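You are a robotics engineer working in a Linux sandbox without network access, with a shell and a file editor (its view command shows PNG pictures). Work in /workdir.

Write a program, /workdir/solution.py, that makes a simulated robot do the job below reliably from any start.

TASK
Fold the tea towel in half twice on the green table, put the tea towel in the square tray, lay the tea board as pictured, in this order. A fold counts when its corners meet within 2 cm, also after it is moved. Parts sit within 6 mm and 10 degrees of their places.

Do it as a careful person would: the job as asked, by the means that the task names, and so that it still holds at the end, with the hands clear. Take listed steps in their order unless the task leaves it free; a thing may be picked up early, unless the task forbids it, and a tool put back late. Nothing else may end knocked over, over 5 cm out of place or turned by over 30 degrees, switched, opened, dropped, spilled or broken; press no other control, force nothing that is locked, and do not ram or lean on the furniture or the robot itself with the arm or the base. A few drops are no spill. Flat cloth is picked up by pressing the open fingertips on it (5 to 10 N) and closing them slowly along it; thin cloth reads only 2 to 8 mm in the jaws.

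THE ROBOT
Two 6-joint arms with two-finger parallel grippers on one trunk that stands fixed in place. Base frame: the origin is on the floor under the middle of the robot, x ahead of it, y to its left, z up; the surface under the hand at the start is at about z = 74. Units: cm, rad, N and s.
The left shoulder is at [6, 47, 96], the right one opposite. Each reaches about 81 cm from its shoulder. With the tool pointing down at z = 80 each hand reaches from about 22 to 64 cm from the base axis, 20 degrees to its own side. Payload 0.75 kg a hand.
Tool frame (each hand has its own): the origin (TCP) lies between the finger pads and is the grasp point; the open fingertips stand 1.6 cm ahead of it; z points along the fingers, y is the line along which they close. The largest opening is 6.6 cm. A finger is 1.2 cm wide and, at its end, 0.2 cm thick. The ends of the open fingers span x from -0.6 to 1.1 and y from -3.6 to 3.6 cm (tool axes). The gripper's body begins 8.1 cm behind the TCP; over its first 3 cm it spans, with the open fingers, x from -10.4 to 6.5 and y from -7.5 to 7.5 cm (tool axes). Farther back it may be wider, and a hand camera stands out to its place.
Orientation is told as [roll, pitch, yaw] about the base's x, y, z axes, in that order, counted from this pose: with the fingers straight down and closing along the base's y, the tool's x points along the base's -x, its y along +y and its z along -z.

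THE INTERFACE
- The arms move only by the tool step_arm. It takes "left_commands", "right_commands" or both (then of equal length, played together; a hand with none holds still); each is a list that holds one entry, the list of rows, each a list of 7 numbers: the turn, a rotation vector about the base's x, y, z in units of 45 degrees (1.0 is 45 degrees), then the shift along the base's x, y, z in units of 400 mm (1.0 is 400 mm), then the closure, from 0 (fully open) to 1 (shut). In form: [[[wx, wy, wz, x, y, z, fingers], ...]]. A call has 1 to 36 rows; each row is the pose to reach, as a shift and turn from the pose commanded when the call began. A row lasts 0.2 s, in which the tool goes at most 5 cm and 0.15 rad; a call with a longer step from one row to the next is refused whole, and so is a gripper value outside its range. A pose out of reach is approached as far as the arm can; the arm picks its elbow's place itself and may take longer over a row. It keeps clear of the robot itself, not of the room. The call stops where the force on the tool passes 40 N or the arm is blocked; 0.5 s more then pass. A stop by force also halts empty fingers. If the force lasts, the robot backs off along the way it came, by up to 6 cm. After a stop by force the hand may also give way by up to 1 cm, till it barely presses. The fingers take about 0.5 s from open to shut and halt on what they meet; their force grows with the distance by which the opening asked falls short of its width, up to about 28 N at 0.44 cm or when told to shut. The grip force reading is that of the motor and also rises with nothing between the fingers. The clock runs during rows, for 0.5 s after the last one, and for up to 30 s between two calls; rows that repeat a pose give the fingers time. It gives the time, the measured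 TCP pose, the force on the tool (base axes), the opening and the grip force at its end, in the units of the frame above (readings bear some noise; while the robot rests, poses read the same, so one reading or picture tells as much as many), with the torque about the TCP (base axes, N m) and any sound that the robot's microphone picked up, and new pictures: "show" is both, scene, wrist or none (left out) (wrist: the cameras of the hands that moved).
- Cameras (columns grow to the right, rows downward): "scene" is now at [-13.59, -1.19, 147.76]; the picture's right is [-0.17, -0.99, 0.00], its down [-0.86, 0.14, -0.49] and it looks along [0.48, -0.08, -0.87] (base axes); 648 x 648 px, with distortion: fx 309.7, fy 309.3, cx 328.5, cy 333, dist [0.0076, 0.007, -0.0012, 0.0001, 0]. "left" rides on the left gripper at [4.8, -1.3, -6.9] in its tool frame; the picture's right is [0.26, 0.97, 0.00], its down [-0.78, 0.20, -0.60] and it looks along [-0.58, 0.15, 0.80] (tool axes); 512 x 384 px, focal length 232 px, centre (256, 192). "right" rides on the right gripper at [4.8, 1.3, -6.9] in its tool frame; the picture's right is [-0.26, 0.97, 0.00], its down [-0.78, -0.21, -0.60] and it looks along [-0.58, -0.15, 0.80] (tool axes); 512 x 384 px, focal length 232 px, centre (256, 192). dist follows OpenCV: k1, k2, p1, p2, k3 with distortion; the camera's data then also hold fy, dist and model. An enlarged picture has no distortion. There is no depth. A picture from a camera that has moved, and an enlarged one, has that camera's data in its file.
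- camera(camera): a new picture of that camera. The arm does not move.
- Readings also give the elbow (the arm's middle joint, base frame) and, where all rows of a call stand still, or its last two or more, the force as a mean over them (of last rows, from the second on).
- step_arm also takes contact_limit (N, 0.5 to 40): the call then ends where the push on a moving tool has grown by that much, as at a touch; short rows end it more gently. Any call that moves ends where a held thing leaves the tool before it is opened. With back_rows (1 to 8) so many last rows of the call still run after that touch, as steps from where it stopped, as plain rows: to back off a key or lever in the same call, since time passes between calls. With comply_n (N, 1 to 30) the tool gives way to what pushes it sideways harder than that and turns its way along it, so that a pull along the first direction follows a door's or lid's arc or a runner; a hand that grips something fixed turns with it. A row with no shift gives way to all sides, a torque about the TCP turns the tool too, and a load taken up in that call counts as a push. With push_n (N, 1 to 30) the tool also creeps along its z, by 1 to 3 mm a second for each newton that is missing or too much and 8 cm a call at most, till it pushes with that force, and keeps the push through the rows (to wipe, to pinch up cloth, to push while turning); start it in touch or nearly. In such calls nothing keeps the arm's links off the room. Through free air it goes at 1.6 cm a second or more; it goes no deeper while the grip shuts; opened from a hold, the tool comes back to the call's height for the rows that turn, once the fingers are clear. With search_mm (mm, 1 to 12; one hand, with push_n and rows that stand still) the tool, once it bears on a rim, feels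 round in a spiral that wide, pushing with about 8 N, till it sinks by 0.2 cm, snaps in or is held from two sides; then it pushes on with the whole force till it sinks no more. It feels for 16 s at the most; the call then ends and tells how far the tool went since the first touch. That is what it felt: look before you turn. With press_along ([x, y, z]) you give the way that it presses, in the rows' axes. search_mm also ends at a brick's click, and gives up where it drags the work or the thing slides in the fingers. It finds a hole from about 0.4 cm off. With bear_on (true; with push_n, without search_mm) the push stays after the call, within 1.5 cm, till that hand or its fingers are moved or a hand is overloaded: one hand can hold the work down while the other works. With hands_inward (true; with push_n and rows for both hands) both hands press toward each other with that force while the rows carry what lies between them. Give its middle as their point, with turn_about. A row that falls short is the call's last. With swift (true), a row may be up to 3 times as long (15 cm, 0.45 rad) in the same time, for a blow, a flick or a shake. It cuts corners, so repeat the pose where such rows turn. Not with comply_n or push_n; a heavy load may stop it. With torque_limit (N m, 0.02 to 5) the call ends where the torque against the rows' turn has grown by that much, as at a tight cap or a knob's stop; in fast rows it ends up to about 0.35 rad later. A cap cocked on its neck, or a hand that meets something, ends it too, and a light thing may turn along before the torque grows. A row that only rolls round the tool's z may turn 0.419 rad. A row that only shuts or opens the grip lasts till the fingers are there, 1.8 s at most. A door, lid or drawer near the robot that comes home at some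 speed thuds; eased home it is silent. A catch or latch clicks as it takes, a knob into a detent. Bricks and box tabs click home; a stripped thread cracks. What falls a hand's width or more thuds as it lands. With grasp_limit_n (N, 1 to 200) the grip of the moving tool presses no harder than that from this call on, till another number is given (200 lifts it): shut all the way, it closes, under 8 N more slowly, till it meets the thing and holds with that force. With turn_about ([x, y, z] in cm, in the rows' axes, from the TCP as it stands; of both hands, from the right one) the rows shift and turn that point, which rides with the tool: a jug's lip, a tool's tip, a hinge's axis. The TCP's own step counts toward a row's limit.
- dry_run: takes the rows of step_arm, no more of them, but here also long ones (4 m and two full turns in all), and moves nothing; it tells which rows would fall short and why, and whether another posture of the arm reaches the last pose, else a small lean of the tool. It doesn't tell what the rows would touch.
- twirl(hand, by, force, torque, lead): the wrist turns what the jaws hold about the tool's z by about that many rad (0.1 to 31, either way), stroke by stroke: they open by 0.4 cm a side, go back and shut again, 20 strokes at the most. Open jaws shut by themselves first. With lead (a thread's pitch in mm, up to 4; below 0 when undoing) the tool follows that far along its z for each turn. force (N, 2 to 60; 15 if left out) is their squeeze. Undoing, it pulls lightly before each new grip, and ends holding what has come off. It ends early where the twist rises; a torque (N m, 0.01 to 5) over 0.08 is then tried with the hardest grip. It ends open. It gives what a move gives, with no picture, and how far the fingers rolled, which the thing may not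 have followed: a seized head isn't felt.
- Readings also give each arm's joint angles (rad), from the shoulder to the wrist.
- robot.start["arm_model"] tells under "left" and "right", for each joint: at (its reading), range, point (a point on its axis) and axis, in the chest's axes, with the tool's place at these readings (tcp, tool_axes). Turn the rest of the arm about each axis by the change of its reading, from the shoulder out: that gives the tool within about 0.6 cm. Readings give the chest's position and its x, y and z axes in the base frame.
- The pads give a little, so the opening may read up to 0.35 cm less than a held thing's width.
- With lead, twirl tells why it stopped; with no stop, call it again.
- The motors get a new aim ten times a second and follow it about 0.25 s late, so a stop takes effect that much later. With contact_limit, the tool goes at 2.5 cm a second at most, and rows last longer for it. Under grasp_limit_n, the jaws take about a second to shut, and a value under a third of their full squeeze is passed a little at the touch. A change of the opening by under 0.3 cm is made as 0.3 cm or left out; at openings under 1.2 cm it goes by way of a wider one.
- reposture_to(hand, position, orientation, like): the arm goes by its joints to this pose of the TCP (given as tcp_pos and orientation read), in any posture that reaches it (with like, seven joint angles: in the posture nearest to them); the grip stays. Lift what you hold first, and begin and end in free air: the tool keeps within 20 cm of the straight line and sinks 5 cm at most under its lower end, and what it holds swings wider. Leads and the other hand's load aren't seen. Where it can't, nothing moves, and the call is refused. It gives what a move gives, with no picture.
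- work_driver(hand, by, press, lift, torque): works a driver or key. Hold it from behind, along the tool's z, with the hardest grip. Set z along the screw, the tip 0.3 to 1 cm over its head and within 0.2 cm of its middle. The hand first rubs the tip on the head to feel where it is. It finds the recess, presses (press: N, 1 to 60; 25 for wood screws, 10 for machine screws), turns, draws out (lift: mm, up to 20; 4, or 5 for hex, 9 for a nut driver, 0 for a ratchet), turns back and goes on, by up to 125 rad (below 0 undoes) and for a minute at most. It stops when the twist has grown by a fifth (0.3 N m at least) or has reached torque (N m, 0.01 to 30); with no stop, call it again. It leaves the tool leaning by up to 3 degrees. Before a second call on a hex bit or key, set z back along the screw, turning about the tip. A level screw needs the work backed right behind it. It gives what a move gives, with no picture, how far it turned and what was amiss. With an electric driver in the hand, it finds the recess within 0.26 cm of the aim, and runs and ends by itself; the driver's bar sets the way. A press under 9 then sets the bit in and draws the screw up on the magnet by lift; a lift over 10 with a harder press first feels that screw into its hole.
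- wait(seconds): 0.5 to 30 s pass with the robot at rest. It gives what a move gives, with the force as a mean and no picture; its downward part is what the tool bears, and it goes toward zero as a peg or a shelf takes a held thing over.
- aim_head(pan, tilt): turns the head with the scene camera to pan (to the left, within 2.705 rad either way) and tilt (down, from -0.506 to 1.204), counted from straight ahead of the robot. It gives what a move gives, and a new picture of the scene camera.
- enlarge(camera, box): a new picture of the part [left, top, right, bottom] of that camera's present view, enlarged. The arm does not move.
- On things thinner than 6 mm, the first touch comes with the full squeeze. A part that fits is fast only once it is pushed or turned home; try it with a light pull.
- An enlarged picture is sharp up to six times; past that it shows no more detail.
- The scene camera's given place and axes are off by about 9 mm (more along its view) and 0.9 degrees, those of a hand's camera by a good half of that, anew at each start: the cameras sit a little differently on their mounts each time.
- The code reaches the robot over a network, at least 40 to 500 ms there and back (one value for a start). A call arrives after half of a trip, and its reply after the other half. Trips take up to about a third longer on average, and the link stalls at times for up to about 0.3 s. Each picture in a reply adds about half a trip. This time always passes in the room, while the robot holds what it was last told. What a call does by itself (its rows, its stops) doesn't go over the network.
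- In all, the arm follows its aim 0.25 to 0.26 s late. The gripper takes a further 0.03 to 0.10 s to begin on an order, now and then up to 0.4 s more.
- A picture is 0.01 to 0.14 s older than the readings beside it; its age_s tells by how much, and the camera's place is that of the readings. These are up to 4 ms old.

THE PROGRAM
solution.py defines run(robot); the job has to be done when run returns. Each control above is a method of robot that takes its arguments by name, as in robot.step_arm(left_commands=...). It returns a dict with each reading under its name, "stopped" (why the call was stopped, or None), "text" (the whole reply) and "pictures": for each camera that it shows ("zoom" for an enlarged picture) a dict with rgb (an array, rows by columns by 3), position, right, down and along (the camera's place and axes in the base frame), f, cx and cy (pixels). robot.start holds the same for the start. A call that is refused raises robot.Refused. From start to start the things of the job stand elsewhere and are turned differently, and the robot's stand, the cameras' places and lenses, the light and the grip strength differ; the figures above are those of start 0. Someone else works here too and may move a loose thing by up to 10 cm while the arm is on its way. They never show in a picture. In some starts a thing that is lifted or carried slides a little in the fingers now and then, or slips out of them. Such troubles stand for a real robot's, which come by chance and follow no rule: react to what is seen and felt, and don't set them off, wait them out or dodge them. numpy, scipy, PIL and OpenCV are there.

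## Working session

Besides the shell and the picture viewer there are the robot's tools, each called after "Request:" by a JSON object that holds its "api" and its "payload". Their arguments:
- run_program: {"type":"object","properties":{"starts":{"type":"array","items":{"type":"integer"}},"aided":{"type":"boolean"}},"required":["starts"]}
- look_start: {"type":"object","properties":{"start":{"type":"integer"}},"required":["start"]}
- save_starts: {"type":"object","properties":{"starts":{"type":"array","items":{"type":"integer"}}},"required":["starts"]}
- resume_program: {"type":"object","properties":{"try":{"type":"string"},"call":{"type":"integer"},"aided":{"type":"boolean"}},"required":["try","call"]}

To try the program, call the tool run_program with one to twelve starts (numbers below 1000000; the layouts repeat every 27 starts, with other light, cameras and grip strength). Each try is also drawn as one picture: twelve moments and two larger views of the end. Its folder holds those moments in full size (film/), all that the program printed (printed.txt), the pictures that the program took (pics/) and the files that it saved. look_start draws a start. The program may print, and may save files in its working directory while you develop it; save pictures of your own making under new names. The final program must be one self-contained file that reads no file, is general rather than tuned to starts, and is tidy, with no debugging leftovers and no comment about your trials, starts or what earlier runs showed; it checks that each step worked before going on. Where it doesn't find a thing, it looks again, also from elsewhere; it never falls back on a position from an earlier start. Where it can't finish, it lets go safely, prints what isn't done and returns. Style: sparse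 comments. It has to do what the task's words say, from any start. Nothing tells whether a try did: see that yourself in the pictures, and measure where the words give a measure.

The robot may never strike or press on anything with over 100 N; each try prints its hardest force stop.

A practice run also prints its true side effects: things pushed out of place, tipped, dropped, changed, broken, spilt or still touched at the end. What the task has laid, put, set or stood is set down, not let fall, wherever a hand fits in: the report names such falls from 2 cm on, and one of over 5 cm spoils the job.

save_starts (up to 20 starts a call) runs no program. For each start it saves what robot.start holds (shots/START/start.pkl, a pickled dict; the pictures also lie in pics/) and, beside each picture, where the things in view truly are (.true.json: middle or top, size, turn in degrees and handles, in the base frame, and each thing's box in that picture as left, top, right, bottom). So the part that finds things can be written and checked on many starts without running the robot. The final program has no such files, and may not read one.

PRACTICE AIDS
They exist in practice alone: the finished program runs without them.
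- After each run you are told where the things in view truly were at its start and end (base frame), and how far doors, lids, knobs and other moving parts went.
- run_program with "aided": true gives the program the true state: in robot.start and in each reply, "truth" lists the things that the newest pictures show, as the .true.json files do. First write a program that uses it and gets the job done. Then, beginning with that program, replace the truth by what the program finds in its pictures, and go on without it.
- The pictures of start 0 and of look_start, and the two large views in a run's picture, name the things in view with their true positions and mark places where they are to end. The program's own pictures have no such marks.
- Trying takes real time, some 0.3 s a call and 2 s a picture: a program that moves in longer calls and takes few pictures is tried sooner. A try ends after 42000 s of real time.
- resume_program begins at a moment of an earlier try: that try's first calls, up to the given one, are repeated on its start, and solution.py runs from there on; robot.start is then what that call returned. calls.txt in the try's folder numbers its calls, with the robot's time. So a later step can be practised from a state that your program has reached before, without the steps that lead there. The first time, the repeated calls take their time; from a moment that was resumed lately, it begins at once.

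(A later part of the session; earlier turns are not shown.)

```bash
cd /workdir; sed -n 450,900p src/h_folder.py; cat src/i_main.py
```

```text
            before = span
            stopped = not self.follow([self.hanging(0, 30, span + 2)], rows=3)
            span = self.span()
            if stopped or span < before + 1.0:
                return span - 1.0
        return span

    def spread_by_two(self, cloth, grips, sense, taut):
        """Lift the towel with both hands and lay it down in one stroke that smooths it."""
        if self.pinch(grips, 3.4) and self.lift(self.lifting(grips, cloth.middle)):
            _, stroke = self.laying(self.span() if taut else self.stretch(), sense)
            if stroke and all(map(self.holds, HANDS)) and self.follow(stroke, speed=2.2):
                return self.unpinch(3.0 * sense * AHEAD)
        return self.put_down()

    def touches(self, hand, xy, floor=TABLE):
        """The ways to press a fingertip on a point with their costs, the best first."""
        return self.grips_at(hand, xy, bearing(hand, xy), (0.0, -0.4, 0.4, -0.8, 0.8), floor=floor)

    def slide(self, grips, shifts):
        """Press fingertips on the cloth and slide each through its shifts."""
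        rig = self.rig
        self.hover(grips, 0.8)
        if self.press(grips, 3.0):
            ways = {hand: rig.position(hand) + at(np.atleast_2d(shifts[hand]), 0.0) for hand in grips}
            speed = np.clip(max(np.abs(shift).max() for shift in shifts.values()) / 10, 0.5, 1.2)
            rig.move({hand: [(point, None, None) for point in way] for hand, way in ways.items()},
                     speed=speed, push_n=3.0, **PRESSING)
        self.leave(list(grips))

    def smooth(self, cloth, tried):
        """Pull the ends of a side apart that lie too near to each other; tells whether there is such a side."""
        ends = cloth.ends.copy()
        ends[cloth.ears] = cloth.corners[cloth.ears]
        points = ends + (2.2 + 2 * np.isin(range(4), cloth.ears))[:, None] * unit(cloth.middle - ends)
        touches = [{hand: self.touches(hand, point)[:12] for hand in HANDS} for point in points]
        plans = []
        for first, second in permutations(range(4), 2):
            slack = TOWEL - min(norm(ends[first] - ends[second]), norm(cloth.corners[first] - cloth.corners[second]) + 0.2)
            outward, side = unit(points[first] - points[second]), frozenset((first, second))
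            if (first - second) % 2 == 0 or not 1.25 + 0.25 * bool(cloth.ears) < slack < tried.get(side, np.inf) - 0.3:
                continue
            for cost, grips in islice(together(touches[first]["left"], touches[second]["right"], 4.0), int(outward[1] > -0.5)):
                shifts = {hand: sense * (slack / 2 + 1.3) * outward for hand, sense in SIDE.items()}
                plans.append((0.3 * cost - slack, side, slack, grips, shifts))
            for hand in HANDS if slack > 1.5 else ():
                for cost, grip in touches[first][hand][:1]:
                    plans.append((6 + 0.3 * cost - 0.5 * (outward @ AHEAD), side, slack, {hand: grip}, {hand: min(slack + 1, 6) * outward}))
        for _, side, slack, grips, shifts in sorted(plans, key=lambda plan: plan[0]):
            if self.effort([{hand: replace(grip, xy=grip.xy + 0.6 * shifts[hand]).pose() for hand, grip in grips.items()}], 0.8) < np.inf:
                tried[side] = slack
                self.slide(grips, shifts)
                return True
        return False

    def rub(self, cloth, ear):
        """Roll out a corner that is turned over on top, while the other hand holds the towel down."""
        corner = cloth.corners[ear]
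        outward, lack = unit(corner - cloth.middle), norm(cloth.outline - corner).min()
        shift = (2 * lack + 1) * outward
        plans = []
        for hand, turned in product(HANDS, (0.0, -0.3, 0.3)):
            start, pin = corner - (2 * lack - 0.3) * outward, corner - 25 * heading(angle_of(outward) + turned)
            ways = {hand: [(cost + self.effort([{hand: replace(grip, xy=start + 0.7 * shift).pose()}], 0.8), grip)
                           for cost, grip in self.touches(hand, start)[:25]], other(hand): self.touches(other(hand), pin)[:12]}
            plans += [(cost + 3 * abs(turned), hand, grips) for cost, grips in islice(together(**ways, gap=4.0), 1) if cost < np.inf]
        for _, hand, grips in sorted(plans, key=lambda plan: plan[0])[:1]:
            self.slide(grips, {hand: shift, other(hand): np.zeros(2)})
        return bool(plans)

    def cure(self, cloth, tried):
        """Do something against the flaws of the open towel; tells whether anything was left to try."""
        if self.smooth(cloth, tried):
            return True
        for ear in cloth.ears:
            if ear not in tried and "comb" not in tried:
                tried[ear] = 0
                if self.rub(cloth, ear):
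                    return True
        if "comb" in tried or not self.comb(cloth):
            return False
        tried.clear()
        tried["comb"] = 0
        return True

    def drag(self, points, shifts):
        """Slide the whole towel by a point for each hand; tells whether the hands reach that."""
        def reachable(hand, point, way):
            ways = [(cost + self.effort([{hand: replace(grip, xy=point + shift).pose()} for shift in way], 0.8), grip)
                    for cost, grip in self.touches(hand, point)[:25]]
            return [way for way in ways if way[0] < np.inf]

        for _, grips in islice(together(*map(reachable, HANDS, points, shifts)), 1):
            self.slide(grips, dict(zip(HANDS, shifts)))
            return True
        return False

    def swivel(self, cloth, sense):
        """Give the towel a quarter turn on the spot."""
        for share in (0.72, 0.6, 0.5):
            arms = share * (cloth.corners[[3, 1] if sense > 0 else [0, 2]] - cloth.middle)
            angles = angle_of(arms)[:, None] + sense * np.linspace(0, np.pi / 2, 6)[1:]
            if self.drag(cloth.middle + arms, norm(arms)[:, None, None] * heading(angles) - arms[:, None]):
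                return True
        return False

    def comb(self, cloth):
        """Slide a hem out over the table's edge and back: the edge turns out a corner that is tucked under."""
        if not cloth.ears or min(cloth.ears) > 1 and not self.swivel(cloth, 1 if 3 in cloth.ears else -1):
            return False
        if min(cloth.ears) > 1:
            cloth = self.prepare()
        near, far = cloth.corners[:2], cloth.corners[:1:-1]
        way = min(max(x + 3.8 - self.scene.front_edge(y) for x, y in near[[k for k in cloth.ears if k < 2] or [0, 1]]), 16)
        sides = [blend(near, near[::-1], 0.15), blend(far, far[::-1], 0.15)]
        if any(self.drag(blend(*sides, part), [[-way * AHEAD]] * 2) for part in (0.25, 0.35, 0.45)):
            cloth = self.prepare()
            far = cloth.outline[[np.argmax(cloth.outline @ [1, side]) for side in (1, -1)]]
            self.drag(far + 5 * unit(cloth.middle - far), [[(self.place[0] + 9.7 - far[:, 0].mean() + 3.5) * AHEAD]] * 2)
        return True

    def lies_flat(self, cloth, leniency):
        if cloth.area < 0.9 * TOWEL ** 2 or cloth.ears and leniency < 2:
            return False
        _, stray, lack = cloth.flaws(TOWEL, TOWEL)
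        slack = TOWEL - sum(norm(points - np.roll(points, 1, 0)) for points in (cloth.ends, cloth.corners)) / 2
        return slack.max() < 1.3 * leniency and stray < 1.2 * leniency and lack < 1.3 * leniency

    def retrieve(self, cloth):
        """Take the towel back out of the tray."""
        floor = TRAY_FLOOR
        ways = [way for part in (0.0, 0.25) for point in blend(cloth.middle, cloth.corners, part)
                for way in self.grips_at("left", point, bearing("left", point), (0.0, -0.6, 0.6), floor=floor)[:1]]
        if not ways:
            raise Trouble("the towel is out of reach")
        grip = min(ways, key=lambda way: way[0])[1]
        if self.pinch({"left": grip}, 3.6):
            self.lift([{"left": grip.pose(3)}, {"left": holding("left", grip.xy, 30, grip.yaw, grip.lean)}])
        self.put_down()

    def spread(self):
        cloth = self.prepare()
        for _ in range(3):
            if within(self.scene.tray, TRAY_SIZE, cloth.middle):
                self.retrieve(cloth)
                cloth = self.prepare()
        if cloth.area < 0.6 * TOWEL ** 2 and self.fetch(cloth):
            cloth = self.prepare()
        for attempt in range(10):
            tried = {}
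            for _ in range(7):
                if self.lies_flat(cloth, 1 + 0.1 * attempt) or not cloth.is_open or not self.cure(cloth, tried):
                    break
                cloth = self.prepare()
            if self.lies_flat(cloth, 1.35 + 0.1 * attempt):
                return cloth
            plan = self.plan_spreading(cloth, bool(cloth.ears) and "comb" in tried, 8.0 * np.clip(attempt - 1, 0, 2))
            if plan:
                self.spread_by_two(cloth, *plan)
            else:
                self.spread_by_one(cloth, attempt)
            cloth = self.prepare()
        raise Trouble("the towel could not be spread")

    # ------------------------------------------------------------ folding

    def halving(self, grips, span, strip, far, bow, tilt):
        """Lift the towel by its middle line, turn that till one hand is ahead and lay both halves down to its left."""
        near, left = other(far), left_of(heading(strip[2]))
        centre, chord = (grips[near].xy + grips[far].xy) / 2, grips[far].xy - grips[near].xy

        def step(xy, height, part, back=0.0):
            yaw = blend(angle_of(chord), strip[2], part)
            return {hand: holding(hand, xy + SIDE[hand] * SIDE[far] * span / 2 * heading(yaw), height, yaw,
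                                  blend(grips[hand].lean, bow * (hand == near) * heading(yaw), part) + back * left)
                    for hand in HANDS}

        lift = [step(centre, height, 0) for height in (3, 10, 16.5)]
        lift += [step(blend(centre, strip[:2] + 14.5 * left, part), 16.5, part) for part in (*np.linspace(0.1, 1, 10), 1, 1)]
        stroke = ((13, 14.5, 0), (3.5, 10.2, 0.2), (-1, 6.4, 0.6), (-5, 3, 1), (-6.1, 1.0, 1))
        return lift, [step(strip[:2] + y * left, height, 1, share * tilt) for y, height, share in stroke]

    def plan_halving(self, cloth, far):
        """The cost, the grips and the way of the first fold; the strip comes to lie at its place if there is room."""
        middles, across = cloth.middle_line()
        ways = {hand: self.grips_at(hand, middle + 1.9 * SIDE[hand] * across + (0.25 - 0.15 * SIDE[far]) * left_of(across),
                                    angle_of(-SIDE[far] * across), (0.0, -0.15, 0.15)) for hand, middle in zip(HANDS, middles)}
        strips = []
        for shift, slant in product(Grid((-1.5, -7.5), (6.5, 5), 1.5).xy.reshape(-1, 2), (0.0, -0.25, -0.5)):
            strip, off = np.append(self.strip + shift, slant), norm(shift) - 10 * slant
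            swept = np.append(on_board(strip, np.array([0, 3.0])), slant)
            strips.append((self.crowding(swept, (TOWEL, 20)) + min(off, 2 + 0.15 * off), strip))
        best = np.inf, None, None
        for cost, grips in islice(together(**ways), 1):
            for extra, strip in sorted(strips, key=lambda way: way[0]):
                for bow, tilt in product((0.4, 0.15, 0.0), (0.6, 0.2)) if cost + extra < best[0] else ():
                    lift, lay = self.halving(grips, TOWEL - 3.5, strip, far, bow, tilt)
                    upright = sum(0.6 - min(axes[:2, 2] @ left_of(heading(strip[2])), 0.6) for _, axes in lay[-1].values())
                    effort = self.effort(lift + lay, 3.0, 2.0) + 0.4 - bow + 1.5 * upright
                    best = cheapest([best, (cost + extra + effort, grips, (strip, far, bow, tilt))])
        return best

    def fold_once(self, cloth):
        """Fold the flat towel in half, or only slide it nearer if the hands cannot do that where it lies."""
        cost, grips, way = self.plan_halving(cloth, "right")
        if cost > 16:
            cost, grips, way = cheapest([(cost, grips, way), self.plan_halving(cloth, "left")])
        if cost == np.inf:
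            return self.shift(cloth.corners, np.array([max(self.edge + TOWEL / 2 + 1, self.place[0] - 4), self.place[1]]))
        if self.pinch(grips, 3.6):
            lift, lay = self.halving(grips, self.span() + 0.6, *way)
            if self.lift(lift) and self.follow(lay, speed=1.8):
                return self.release(HANDS, 3.0, -1.3 * left_of(heading(way[0][2])))
        return self.put_down()

    def scoop(self, hand, grip, depths):
        """The cost and the lean of a grip in which a finger lies under the border at some depths."""
        best = np.inf, grip
        for pitch, cost in SCOOP_PITCHES.items():
            if cost < best[0]:
                leant = replace(grip, pitch=pitch)
                steps = [{hand: leant.scooping(hand, depth, SCOOP_JAWS).pose()} for depth in depths]
                best = cheapest([best, (cost + self.effort(steps, SCOOP_JAWS, twist=TWIST), leant)])
        return best

    def enter(self, arches, depth):
        """Slide a finger along the table into the mouth of each arch; tells whether nothing was in the way."""
        rig = self.rig
        outside, inside = ({hand: arch.scooping(hand, way, SCOOP_JAWS) for hand, arch in arches.items()} for way in (-1.5, depth))
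        self.hover(outside, SCOOP_JAWS)
        if not self.press_true(outside, 3.0):
            return False
        rig.move({hand: [(at(grip.pose()[0], rig.position(hand)[2]), None, None)] for hand, grip in inside.items()},
                 rows=7, push_n=2.0, **PRESSING)
        return self.follow([poses(inside, 0.3)], rows=2)

    def clamp(self, arches, depth, layers):
        """Close the upper fingers on the lower ones; gives where they hold, if they hold so many layers."""
        rig = self.rig
        rig.move({hand: [(*arch.scooping(hand, depth, 0.0).pose(0.4), 0.0)] for hand, arch in arches.items()}, rows=8, grasp_limit_n=200)
        if all(0.035 + 0.073 * layers < rig.opening(hand) < 0.7 for hand in arches):
            return {hand: (rig.position(hand) + TIP * rig.axes(hand)[:, 2])[:2] for hand in arches}
        return None

    def withdraw(self, hands, slope):
        """Draw the fingers back out from under the cloth."""
        rig = self.rig
        rig.move({hand: [(rig.position(hand) + 0.4 * UP, None, 1.4)] for hand in hands}, rows=2)
        rig.move({hand: [(rig.position(hand) + 4 * at(-unit(rig.axes(hand)[:2, 2]), slope), None, None)] for hand in hands}, rows=5)
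        self.leave(hands)

    def fit_turn(self, hand, grip, corners):
        """The cost and the steps of turning the end over, each changed as little as reach and room allow."""
        costs, steps = np.full(len(TURN), np.inf), TURN.copy()
        for extra, dodge in DODGES:
            poor = np.flatnonzero(costs > extra + 0.3)
            for k, pose in zip(poor, turning(hand, grip, grip.xy, corners, TURN[poor] + dodge) if len(poor) else ()):
                cost = extra + self.effort([{hand: pose}], 1.0, twist=TWIST)
                if cost < costs[k]:
                    costs[k], steps[k] = cost, TURN[k] + dodge
        return costs.max(), steps

    def pages(self, hand, corners):
        """A hand's ways to do its part in the second fold, with their costs."""
        side = SIDE[hand]
        near, far = corners[[0, 3] if hand == "left" else [1, 2]]
        inward = side * left_of(unit(near - far))
        middle, end = (xy + RIDGE_INSET * inward for xy in ((near + far) / 2, near + FLAP * unit(far - near)))
        ending = np.inf, None, None
        for skew in (0.04, 0.2, 0.35, 0.5):
            cost, grip = self.scoop(hand, Grip(end, angle_of(inward) - side * skew), [2.2])
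            if cost + 5 * skew < ending[0]:
                turn_cost, steps = self.fit_turn(hand, grip, corners)
                ending = cheapest([ending, (cost + 5 * skew + turn_cost, grip, steps)])
        ways = []
        for skew in (0.0, 0.15, 0.3) if ending[0] < np.inf else ():
            cost, entry = self.scoop(hand, Grip(middle, angle_of(inward) + side * skew), [-1.5, 2.2])
            for gather in (replace(entry, pitch=pitch) for pitch in (0.5, 0.57, 0.65, 0.73, 0.81, 0.9)):
                ways.append((ending[0] + cost + 6 * skew + 2 * abs(gather.pitch - 0.7) + self.effort([{hand: gather.pose()}], JAW, twist=TWIST),
                             Page(gather, entry, *ending[1:])))
        return [way for way in ways if way[0] < np.inf]

    def plan_turning(self, corners):
        """The cost of the second fold and each hand's part in it."""
        pairs = ((a + b, {"left": one, "right": two}) for (a, one), (b, two) in product(*(self.pages(hand, corners) for hand in HANDS)))
        for cost, pages in sorted(pairs, key=lambda pair: pair[0]):
            if hand_gap(poses({hand: page.gather for hand, page in pages.items()})) > 1.5:
                left, right = (page.sweep(hand, corners) for hand, page in pages.items())
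                if all(hand_gap(dict(zip(HANDS, pair))) > 1.0 for pair in (*zip(left, right), (left[3], right[2]))):
                    return cost, pages
        return np.inf, None

    def shift(self, corners, middle):
        """Slide the folded towel till it lies straight with its middle at a place; tells whether it was moved."""
        centre, along = corners.mean(0), corners[2:].mean(0) - corners[:2].mean(0)
        if norm(middle - centre) + abs(along[1]) / 2 < 0.9:
            return False
        arm, lead = max(norm(along) / 2 - 5.5, 4.0), 2 * unit(middle - centre)
        for direction in heading(np.pi + np.array([-0.3, 0.3, np.pi - 0.3] if arm > 4 else [-0.8, -1.6, 0.0])):
            points = lead + arm * np.array([direction, -direction])
            if self.drag(centre + points, (middle + points @ rz(angle_of(along))[:2, :2] - centre - points)[:, None]):
                return True
        return False

    def take_end(self, pages):
        """Get a finger under both layers on each side and clamp the near end; gives where the hands hold.

        One hand holds the towel while the finger of the other runs along under its border.
        """
        arches = self.gather({hand: page.gather for hand, page in pages.items()}, V["narrow"])
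        if not (arches and self.follow([poses(arches, 3.5)], rows=3)):
            return None
        entries = {hand: replace(page.entry, xy=arches[hand].xy) for hand, page in pages.items()}
        if not (self.enter(entries, V["depth"]) and self.clamp({"right": entries["right"]}, V["depth"], 2)):
            return None
        starts = {}
        for hand in HANDS:
            entry, end = (grip.scooping(hand, V["depth"], SCOOP_JAWS).pose(0.3) for grip in (entries[hand], pages[hand].end))
            self.rig.go(hand, *entry, SCOOP_JAWS, rows=4)
            self.rig.go(hand, *end, speed=0.8, spin=0.06)
            held = self.clamp({hand: pages[hand].end}, V["depth"], 2)
            if not held:
                return None
            starts.update(held)
        return starts

    def fold_again(self, cloth, tolerance):
        """Lay the near end on the far one, or only slide the towel to its place if that makes it much easier."""
        corners = np.array([*cloth.end(-1), *cloth.end(1)[::-1]])
        cost, pages = self.plan_turning(corners)
        if cost > self.plan_turning(folded(self.strip, TOWEL))[0] + tolerance and self.shift(corners, self.strip) or not pages:
            return None
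        starts = self.take_end(pages)
        if starts:
            cloth, ahead = self.look(corners), unit(corners[2:].mean(0) - corners[:2].mean(0))
            near, far = (cloth.beyond(end.mean(0), sense * ahead) for end, sense in ((corners[:2], -1), (corners[2:], 1)))
            if abs(near) < 1.8 and abs(far) < 2.2:
                corners += np.outer([-near, -near, far, far], ahead)
                ways = (turning(hand, page.end, starts[hand], corners, page.steps) for hand, page in pages.items())
                *steps, last = (dict(zip(HANDS, pair)) for pair in zip(*ways))
                if not (self.follow(steps, speed=1.8, spin=0.11) and self.follow([last], rows=4)):
                    return self.put_down()
        return self.withdraw(HANDS, 0.35)

    def square_up(self, cloth):
        """Stretch the diagonal that makes the halves come to lie evenly on each other."""
        pair = cloth.ends[[3, 1]]
        outward, slack = unit(pair[0] - pair[1]), TOWEL * np.sqrt(2) - norm(pair[0] - pair[1])
        if norm(pair[0] - pair[1]) > norm(cloth.ends[0] - cloth.ends[2]) + 0.6:
            return False
        both = np.array([outward, -outward])
        return any(self.drag(pair - inset * both, (slack / 2 + 1.0) * both[:, None]) for inset in (3, 5, 7))

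    # ------------------------------------------------------------ into the tray

    def carrying(self, grip, start, middle, spin, aside, stroke):
        """Lift the folded towel by its border, turn it and draw it out in the tray."""
        def step(xy, height, yaw):
            ways = [clamping(xy, height, yaw, pitch, -SCOOP_ROLL) for pitch in np.arange(*np.minimum([0.5 + 0.05 * height, 0.5 + 0.1 * height], [0.75, 1.35]), 0.05)]
            return {"left": min(ways, key=lambda pose: max(strain("left", *pose, TWIST), 0.5))}

        trailing = heading(angle_of(middle - start) + spin + aside)
        end = self.scene.tray[:2] - rz(spin)[:2, :2] @ (middle - start)
        lift = [step(blend(start, middle, part), height, grip.yaw) for part, height in ((0.1, 3), (0.7, 10), (1.0, 21))]
        way = (stroke, stroke, stroke, 0.68 * stroke, 0.45 * stroke, 0.21 * stroke, 1.4, 0)
        heights = (21, 21, 15, 11.3, 8.5, 5.3, 3.0, 1.5)
        return lift, [step(end + back * trailing, height, grip.yaw + spin) for back, height in zip(way, heights)]

    def plan_taking(self, corners):
        """The cost of taking the folded towel next to its corners, the left hand's grip and that of the right, which helps."""
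        across = unit(corners[2] - corners[3])
        xy = corners[3] + RIDGE_INSET * across - TRAY_FLAP * left_of(across)
        scoops = ((5 * skew, self.scoop("left", Grip(xy, angle_of(across) + skew), [-1.5, 2.4])) for skew in (0.0, 0.15, 0.3))
        cost, grip = cheapest((extra + cost, grip) for extra, (cost, grip) in scoops)
        helpers = self.grips_at("right", xy + 2.4 * heading(grip.yaw), angle_of(-across), (0.0, -0.15, 0.15), PITCHES[4:8])
        return (cost + helpers[0][0], grip, helpers[0][1]) if helpers and cost < np.inf else (np.inf, None, None)

    def plan_carrying(self, grip, corners):
        """The cost and the way of laying the folded towel in the tray."""
        across = unit(corners[2] - corners[3])
        middle = corners[3] + TOWEL / 4 * across - 6.7 * left_of(across)
        plans = []
        for spin, aside, stroke in product(np.arange(-0.3, 1.8, 0.12), (0.0, -0.3, 0.3), (18, 15, 12)):
            way = middle, spin, aside, stroke
            lift, lay = self.carrying(grip, grip.inside("left", V["depth2"]), *way)
            fit = 1.5 * np.sin(2 * (angle_of(across) + spin - self.scene.tray[2])) ** 4 + 2 * abs(aside) + 0.2 * (18 - stroke) + 0.3 * abs(spin)
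            plans.append((fit + self.effort(lift + lay, 1.4, twist=TWIST), way))
        return cheapest(plans)

    def to_tray(self, cloth, tolerance):
        """While the right hand holds an arch up, the left one takes all four layers; it lays them in the tray."""
        left, right = cloth.end(1)
        corners = np.array([*cloth.corners[:2], right, left])
        cost, grip, helper = self.plan_taking(corners)
        if cost > self.plan_taking(folded(self.square, TOWEL / 2))[0] + tolerance and self.shift(corners, self.square) or not helper:
            return None
        cost, way = self.plan_carrying(grip, corners)
        if cost == np.inf:
            return self.porter.clear(np.where(grown(within(self.scene.tray, TRAY_SIZE, MAP.xy), 12 / MAP.step), 2, self.headroom))
        arch = self.gather({"right": helper}, V["narrow2"])
        if not arch:
            return self.leave(["right"])
        ahead = left_of(unit(right - left))
        arches = {"left": grip.moved(((arch["right"].xy - helper.xy) @ ahead) * ahead)}
        inside = self.enter(arches, V["depth2"])
        self.follow([poses(arch, 4)], rows=3)
        start = inside and self.clamp(arches, V["depth2"], 4)
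        if start:
            self.rig.park(["right"])
            lift, lay = self.carrying(grip, start["left"], *way)
            if not (self.follow(lift + lay[:2], speed=2.2, spin=0.09) and self.follow(lay[2:], speed=1.8)):
                return self.put_down()
        return self.withdraw(["left"], 0.7)

    # ------------------------------------------------------------ all in turn

    def stage(self, cloth):
        """How far the towel is: 1 folded once, 2 folded twice, 3 in the tray; 0 if it is not folded neatly."""
        try:
            sides, stray, lack = cloth.flaws(TOWEL / 2, TOWEL / 2)
        except Trouble:
            return 0
        if stray > 1.5 or lack > 1.9 or cloth.evenness() < 0.0:
            return 0
        if np.abs(sides - [0, TOWEL / 2, 0, TOWEL / 2]).max() < 1.6:
            return 1
        if np.abs(sides).max() < 2.2:
            return 2 + within(self.scene.tray, TRAY_SIZE - 13, cloth.middle)
        return 0

    def fold_and_stow(self):
        """Do one step after the other, look after each, and begin anew where the folds are not neat."""
        for _ in range(4):
            cloth = self.spread()
            if V["square"] and self.square_up(cloth):
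                cloth = self.prepare()
            self.fold_once(cloth)
            attempts = {1: 0, 2: 0}
            while max(attempts.values()) < 6:
                cloth = self.prepare()
                stage = self.stage(cloth)
                if stage == 3:
                    return
                if not stage:
                    break
                attempts[stage] += 1
                (self.fold_again if stage == 1 else self.to_tray)(cloth, 4 * attempts[stage])
        raise Trouble("the towel could not be folded neatly and put in the tray")


# ---------------------------------------------------------------- the job

HEAD_AIMS = ((-0.08, 0.87), (-0.2, 0.92), (0.03, 0.8))


def look_round(rig):
    """Calibrate on the tea board and map the table; where that fails, again with the head turned otherwise."""
    for pan, tilt in HEAD_AIMS:
        rig.park()
        rig.aim_head(pan, tilt)
        try:
            panorama = rig.raw_panorama()
            return Scene(rig, calibrate(rig, panorama), rig.calibrated("scene", panorama))
        except Trouble as trouble:
            failure = trouble
    raise failure


def give_up(rig):
    """Lower whatever a hand still grips till it touches, and let go."""
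    for hand in HANDS:
        if rig.closure[hand] == 1:
            rig.go(hand, at(rig.position(hand), TABLE + 2.5), contact_limit=15)
            rig.go(hand, opening=min(JAW, rig.opening(hand) + 2), rows=3)


def run(robot):
    rig = Rig(robot)
    undone = ["fold the towel twice and put it in the tray", "lay the tea board"]
    try:
        scene = look_round(rig)
        porter = Porter(rig, scene)
        for step in (Folder(rig, scene, porter).fold_and_stow, porter.lay_board):
            step()
            undone.pop(0)
    except (Trouble, robot.Refused) as trouble:
        print(f"Not done: {'; '.join(undone)} ({trouble}).")
        give_up(rig)
    rig.park()
```

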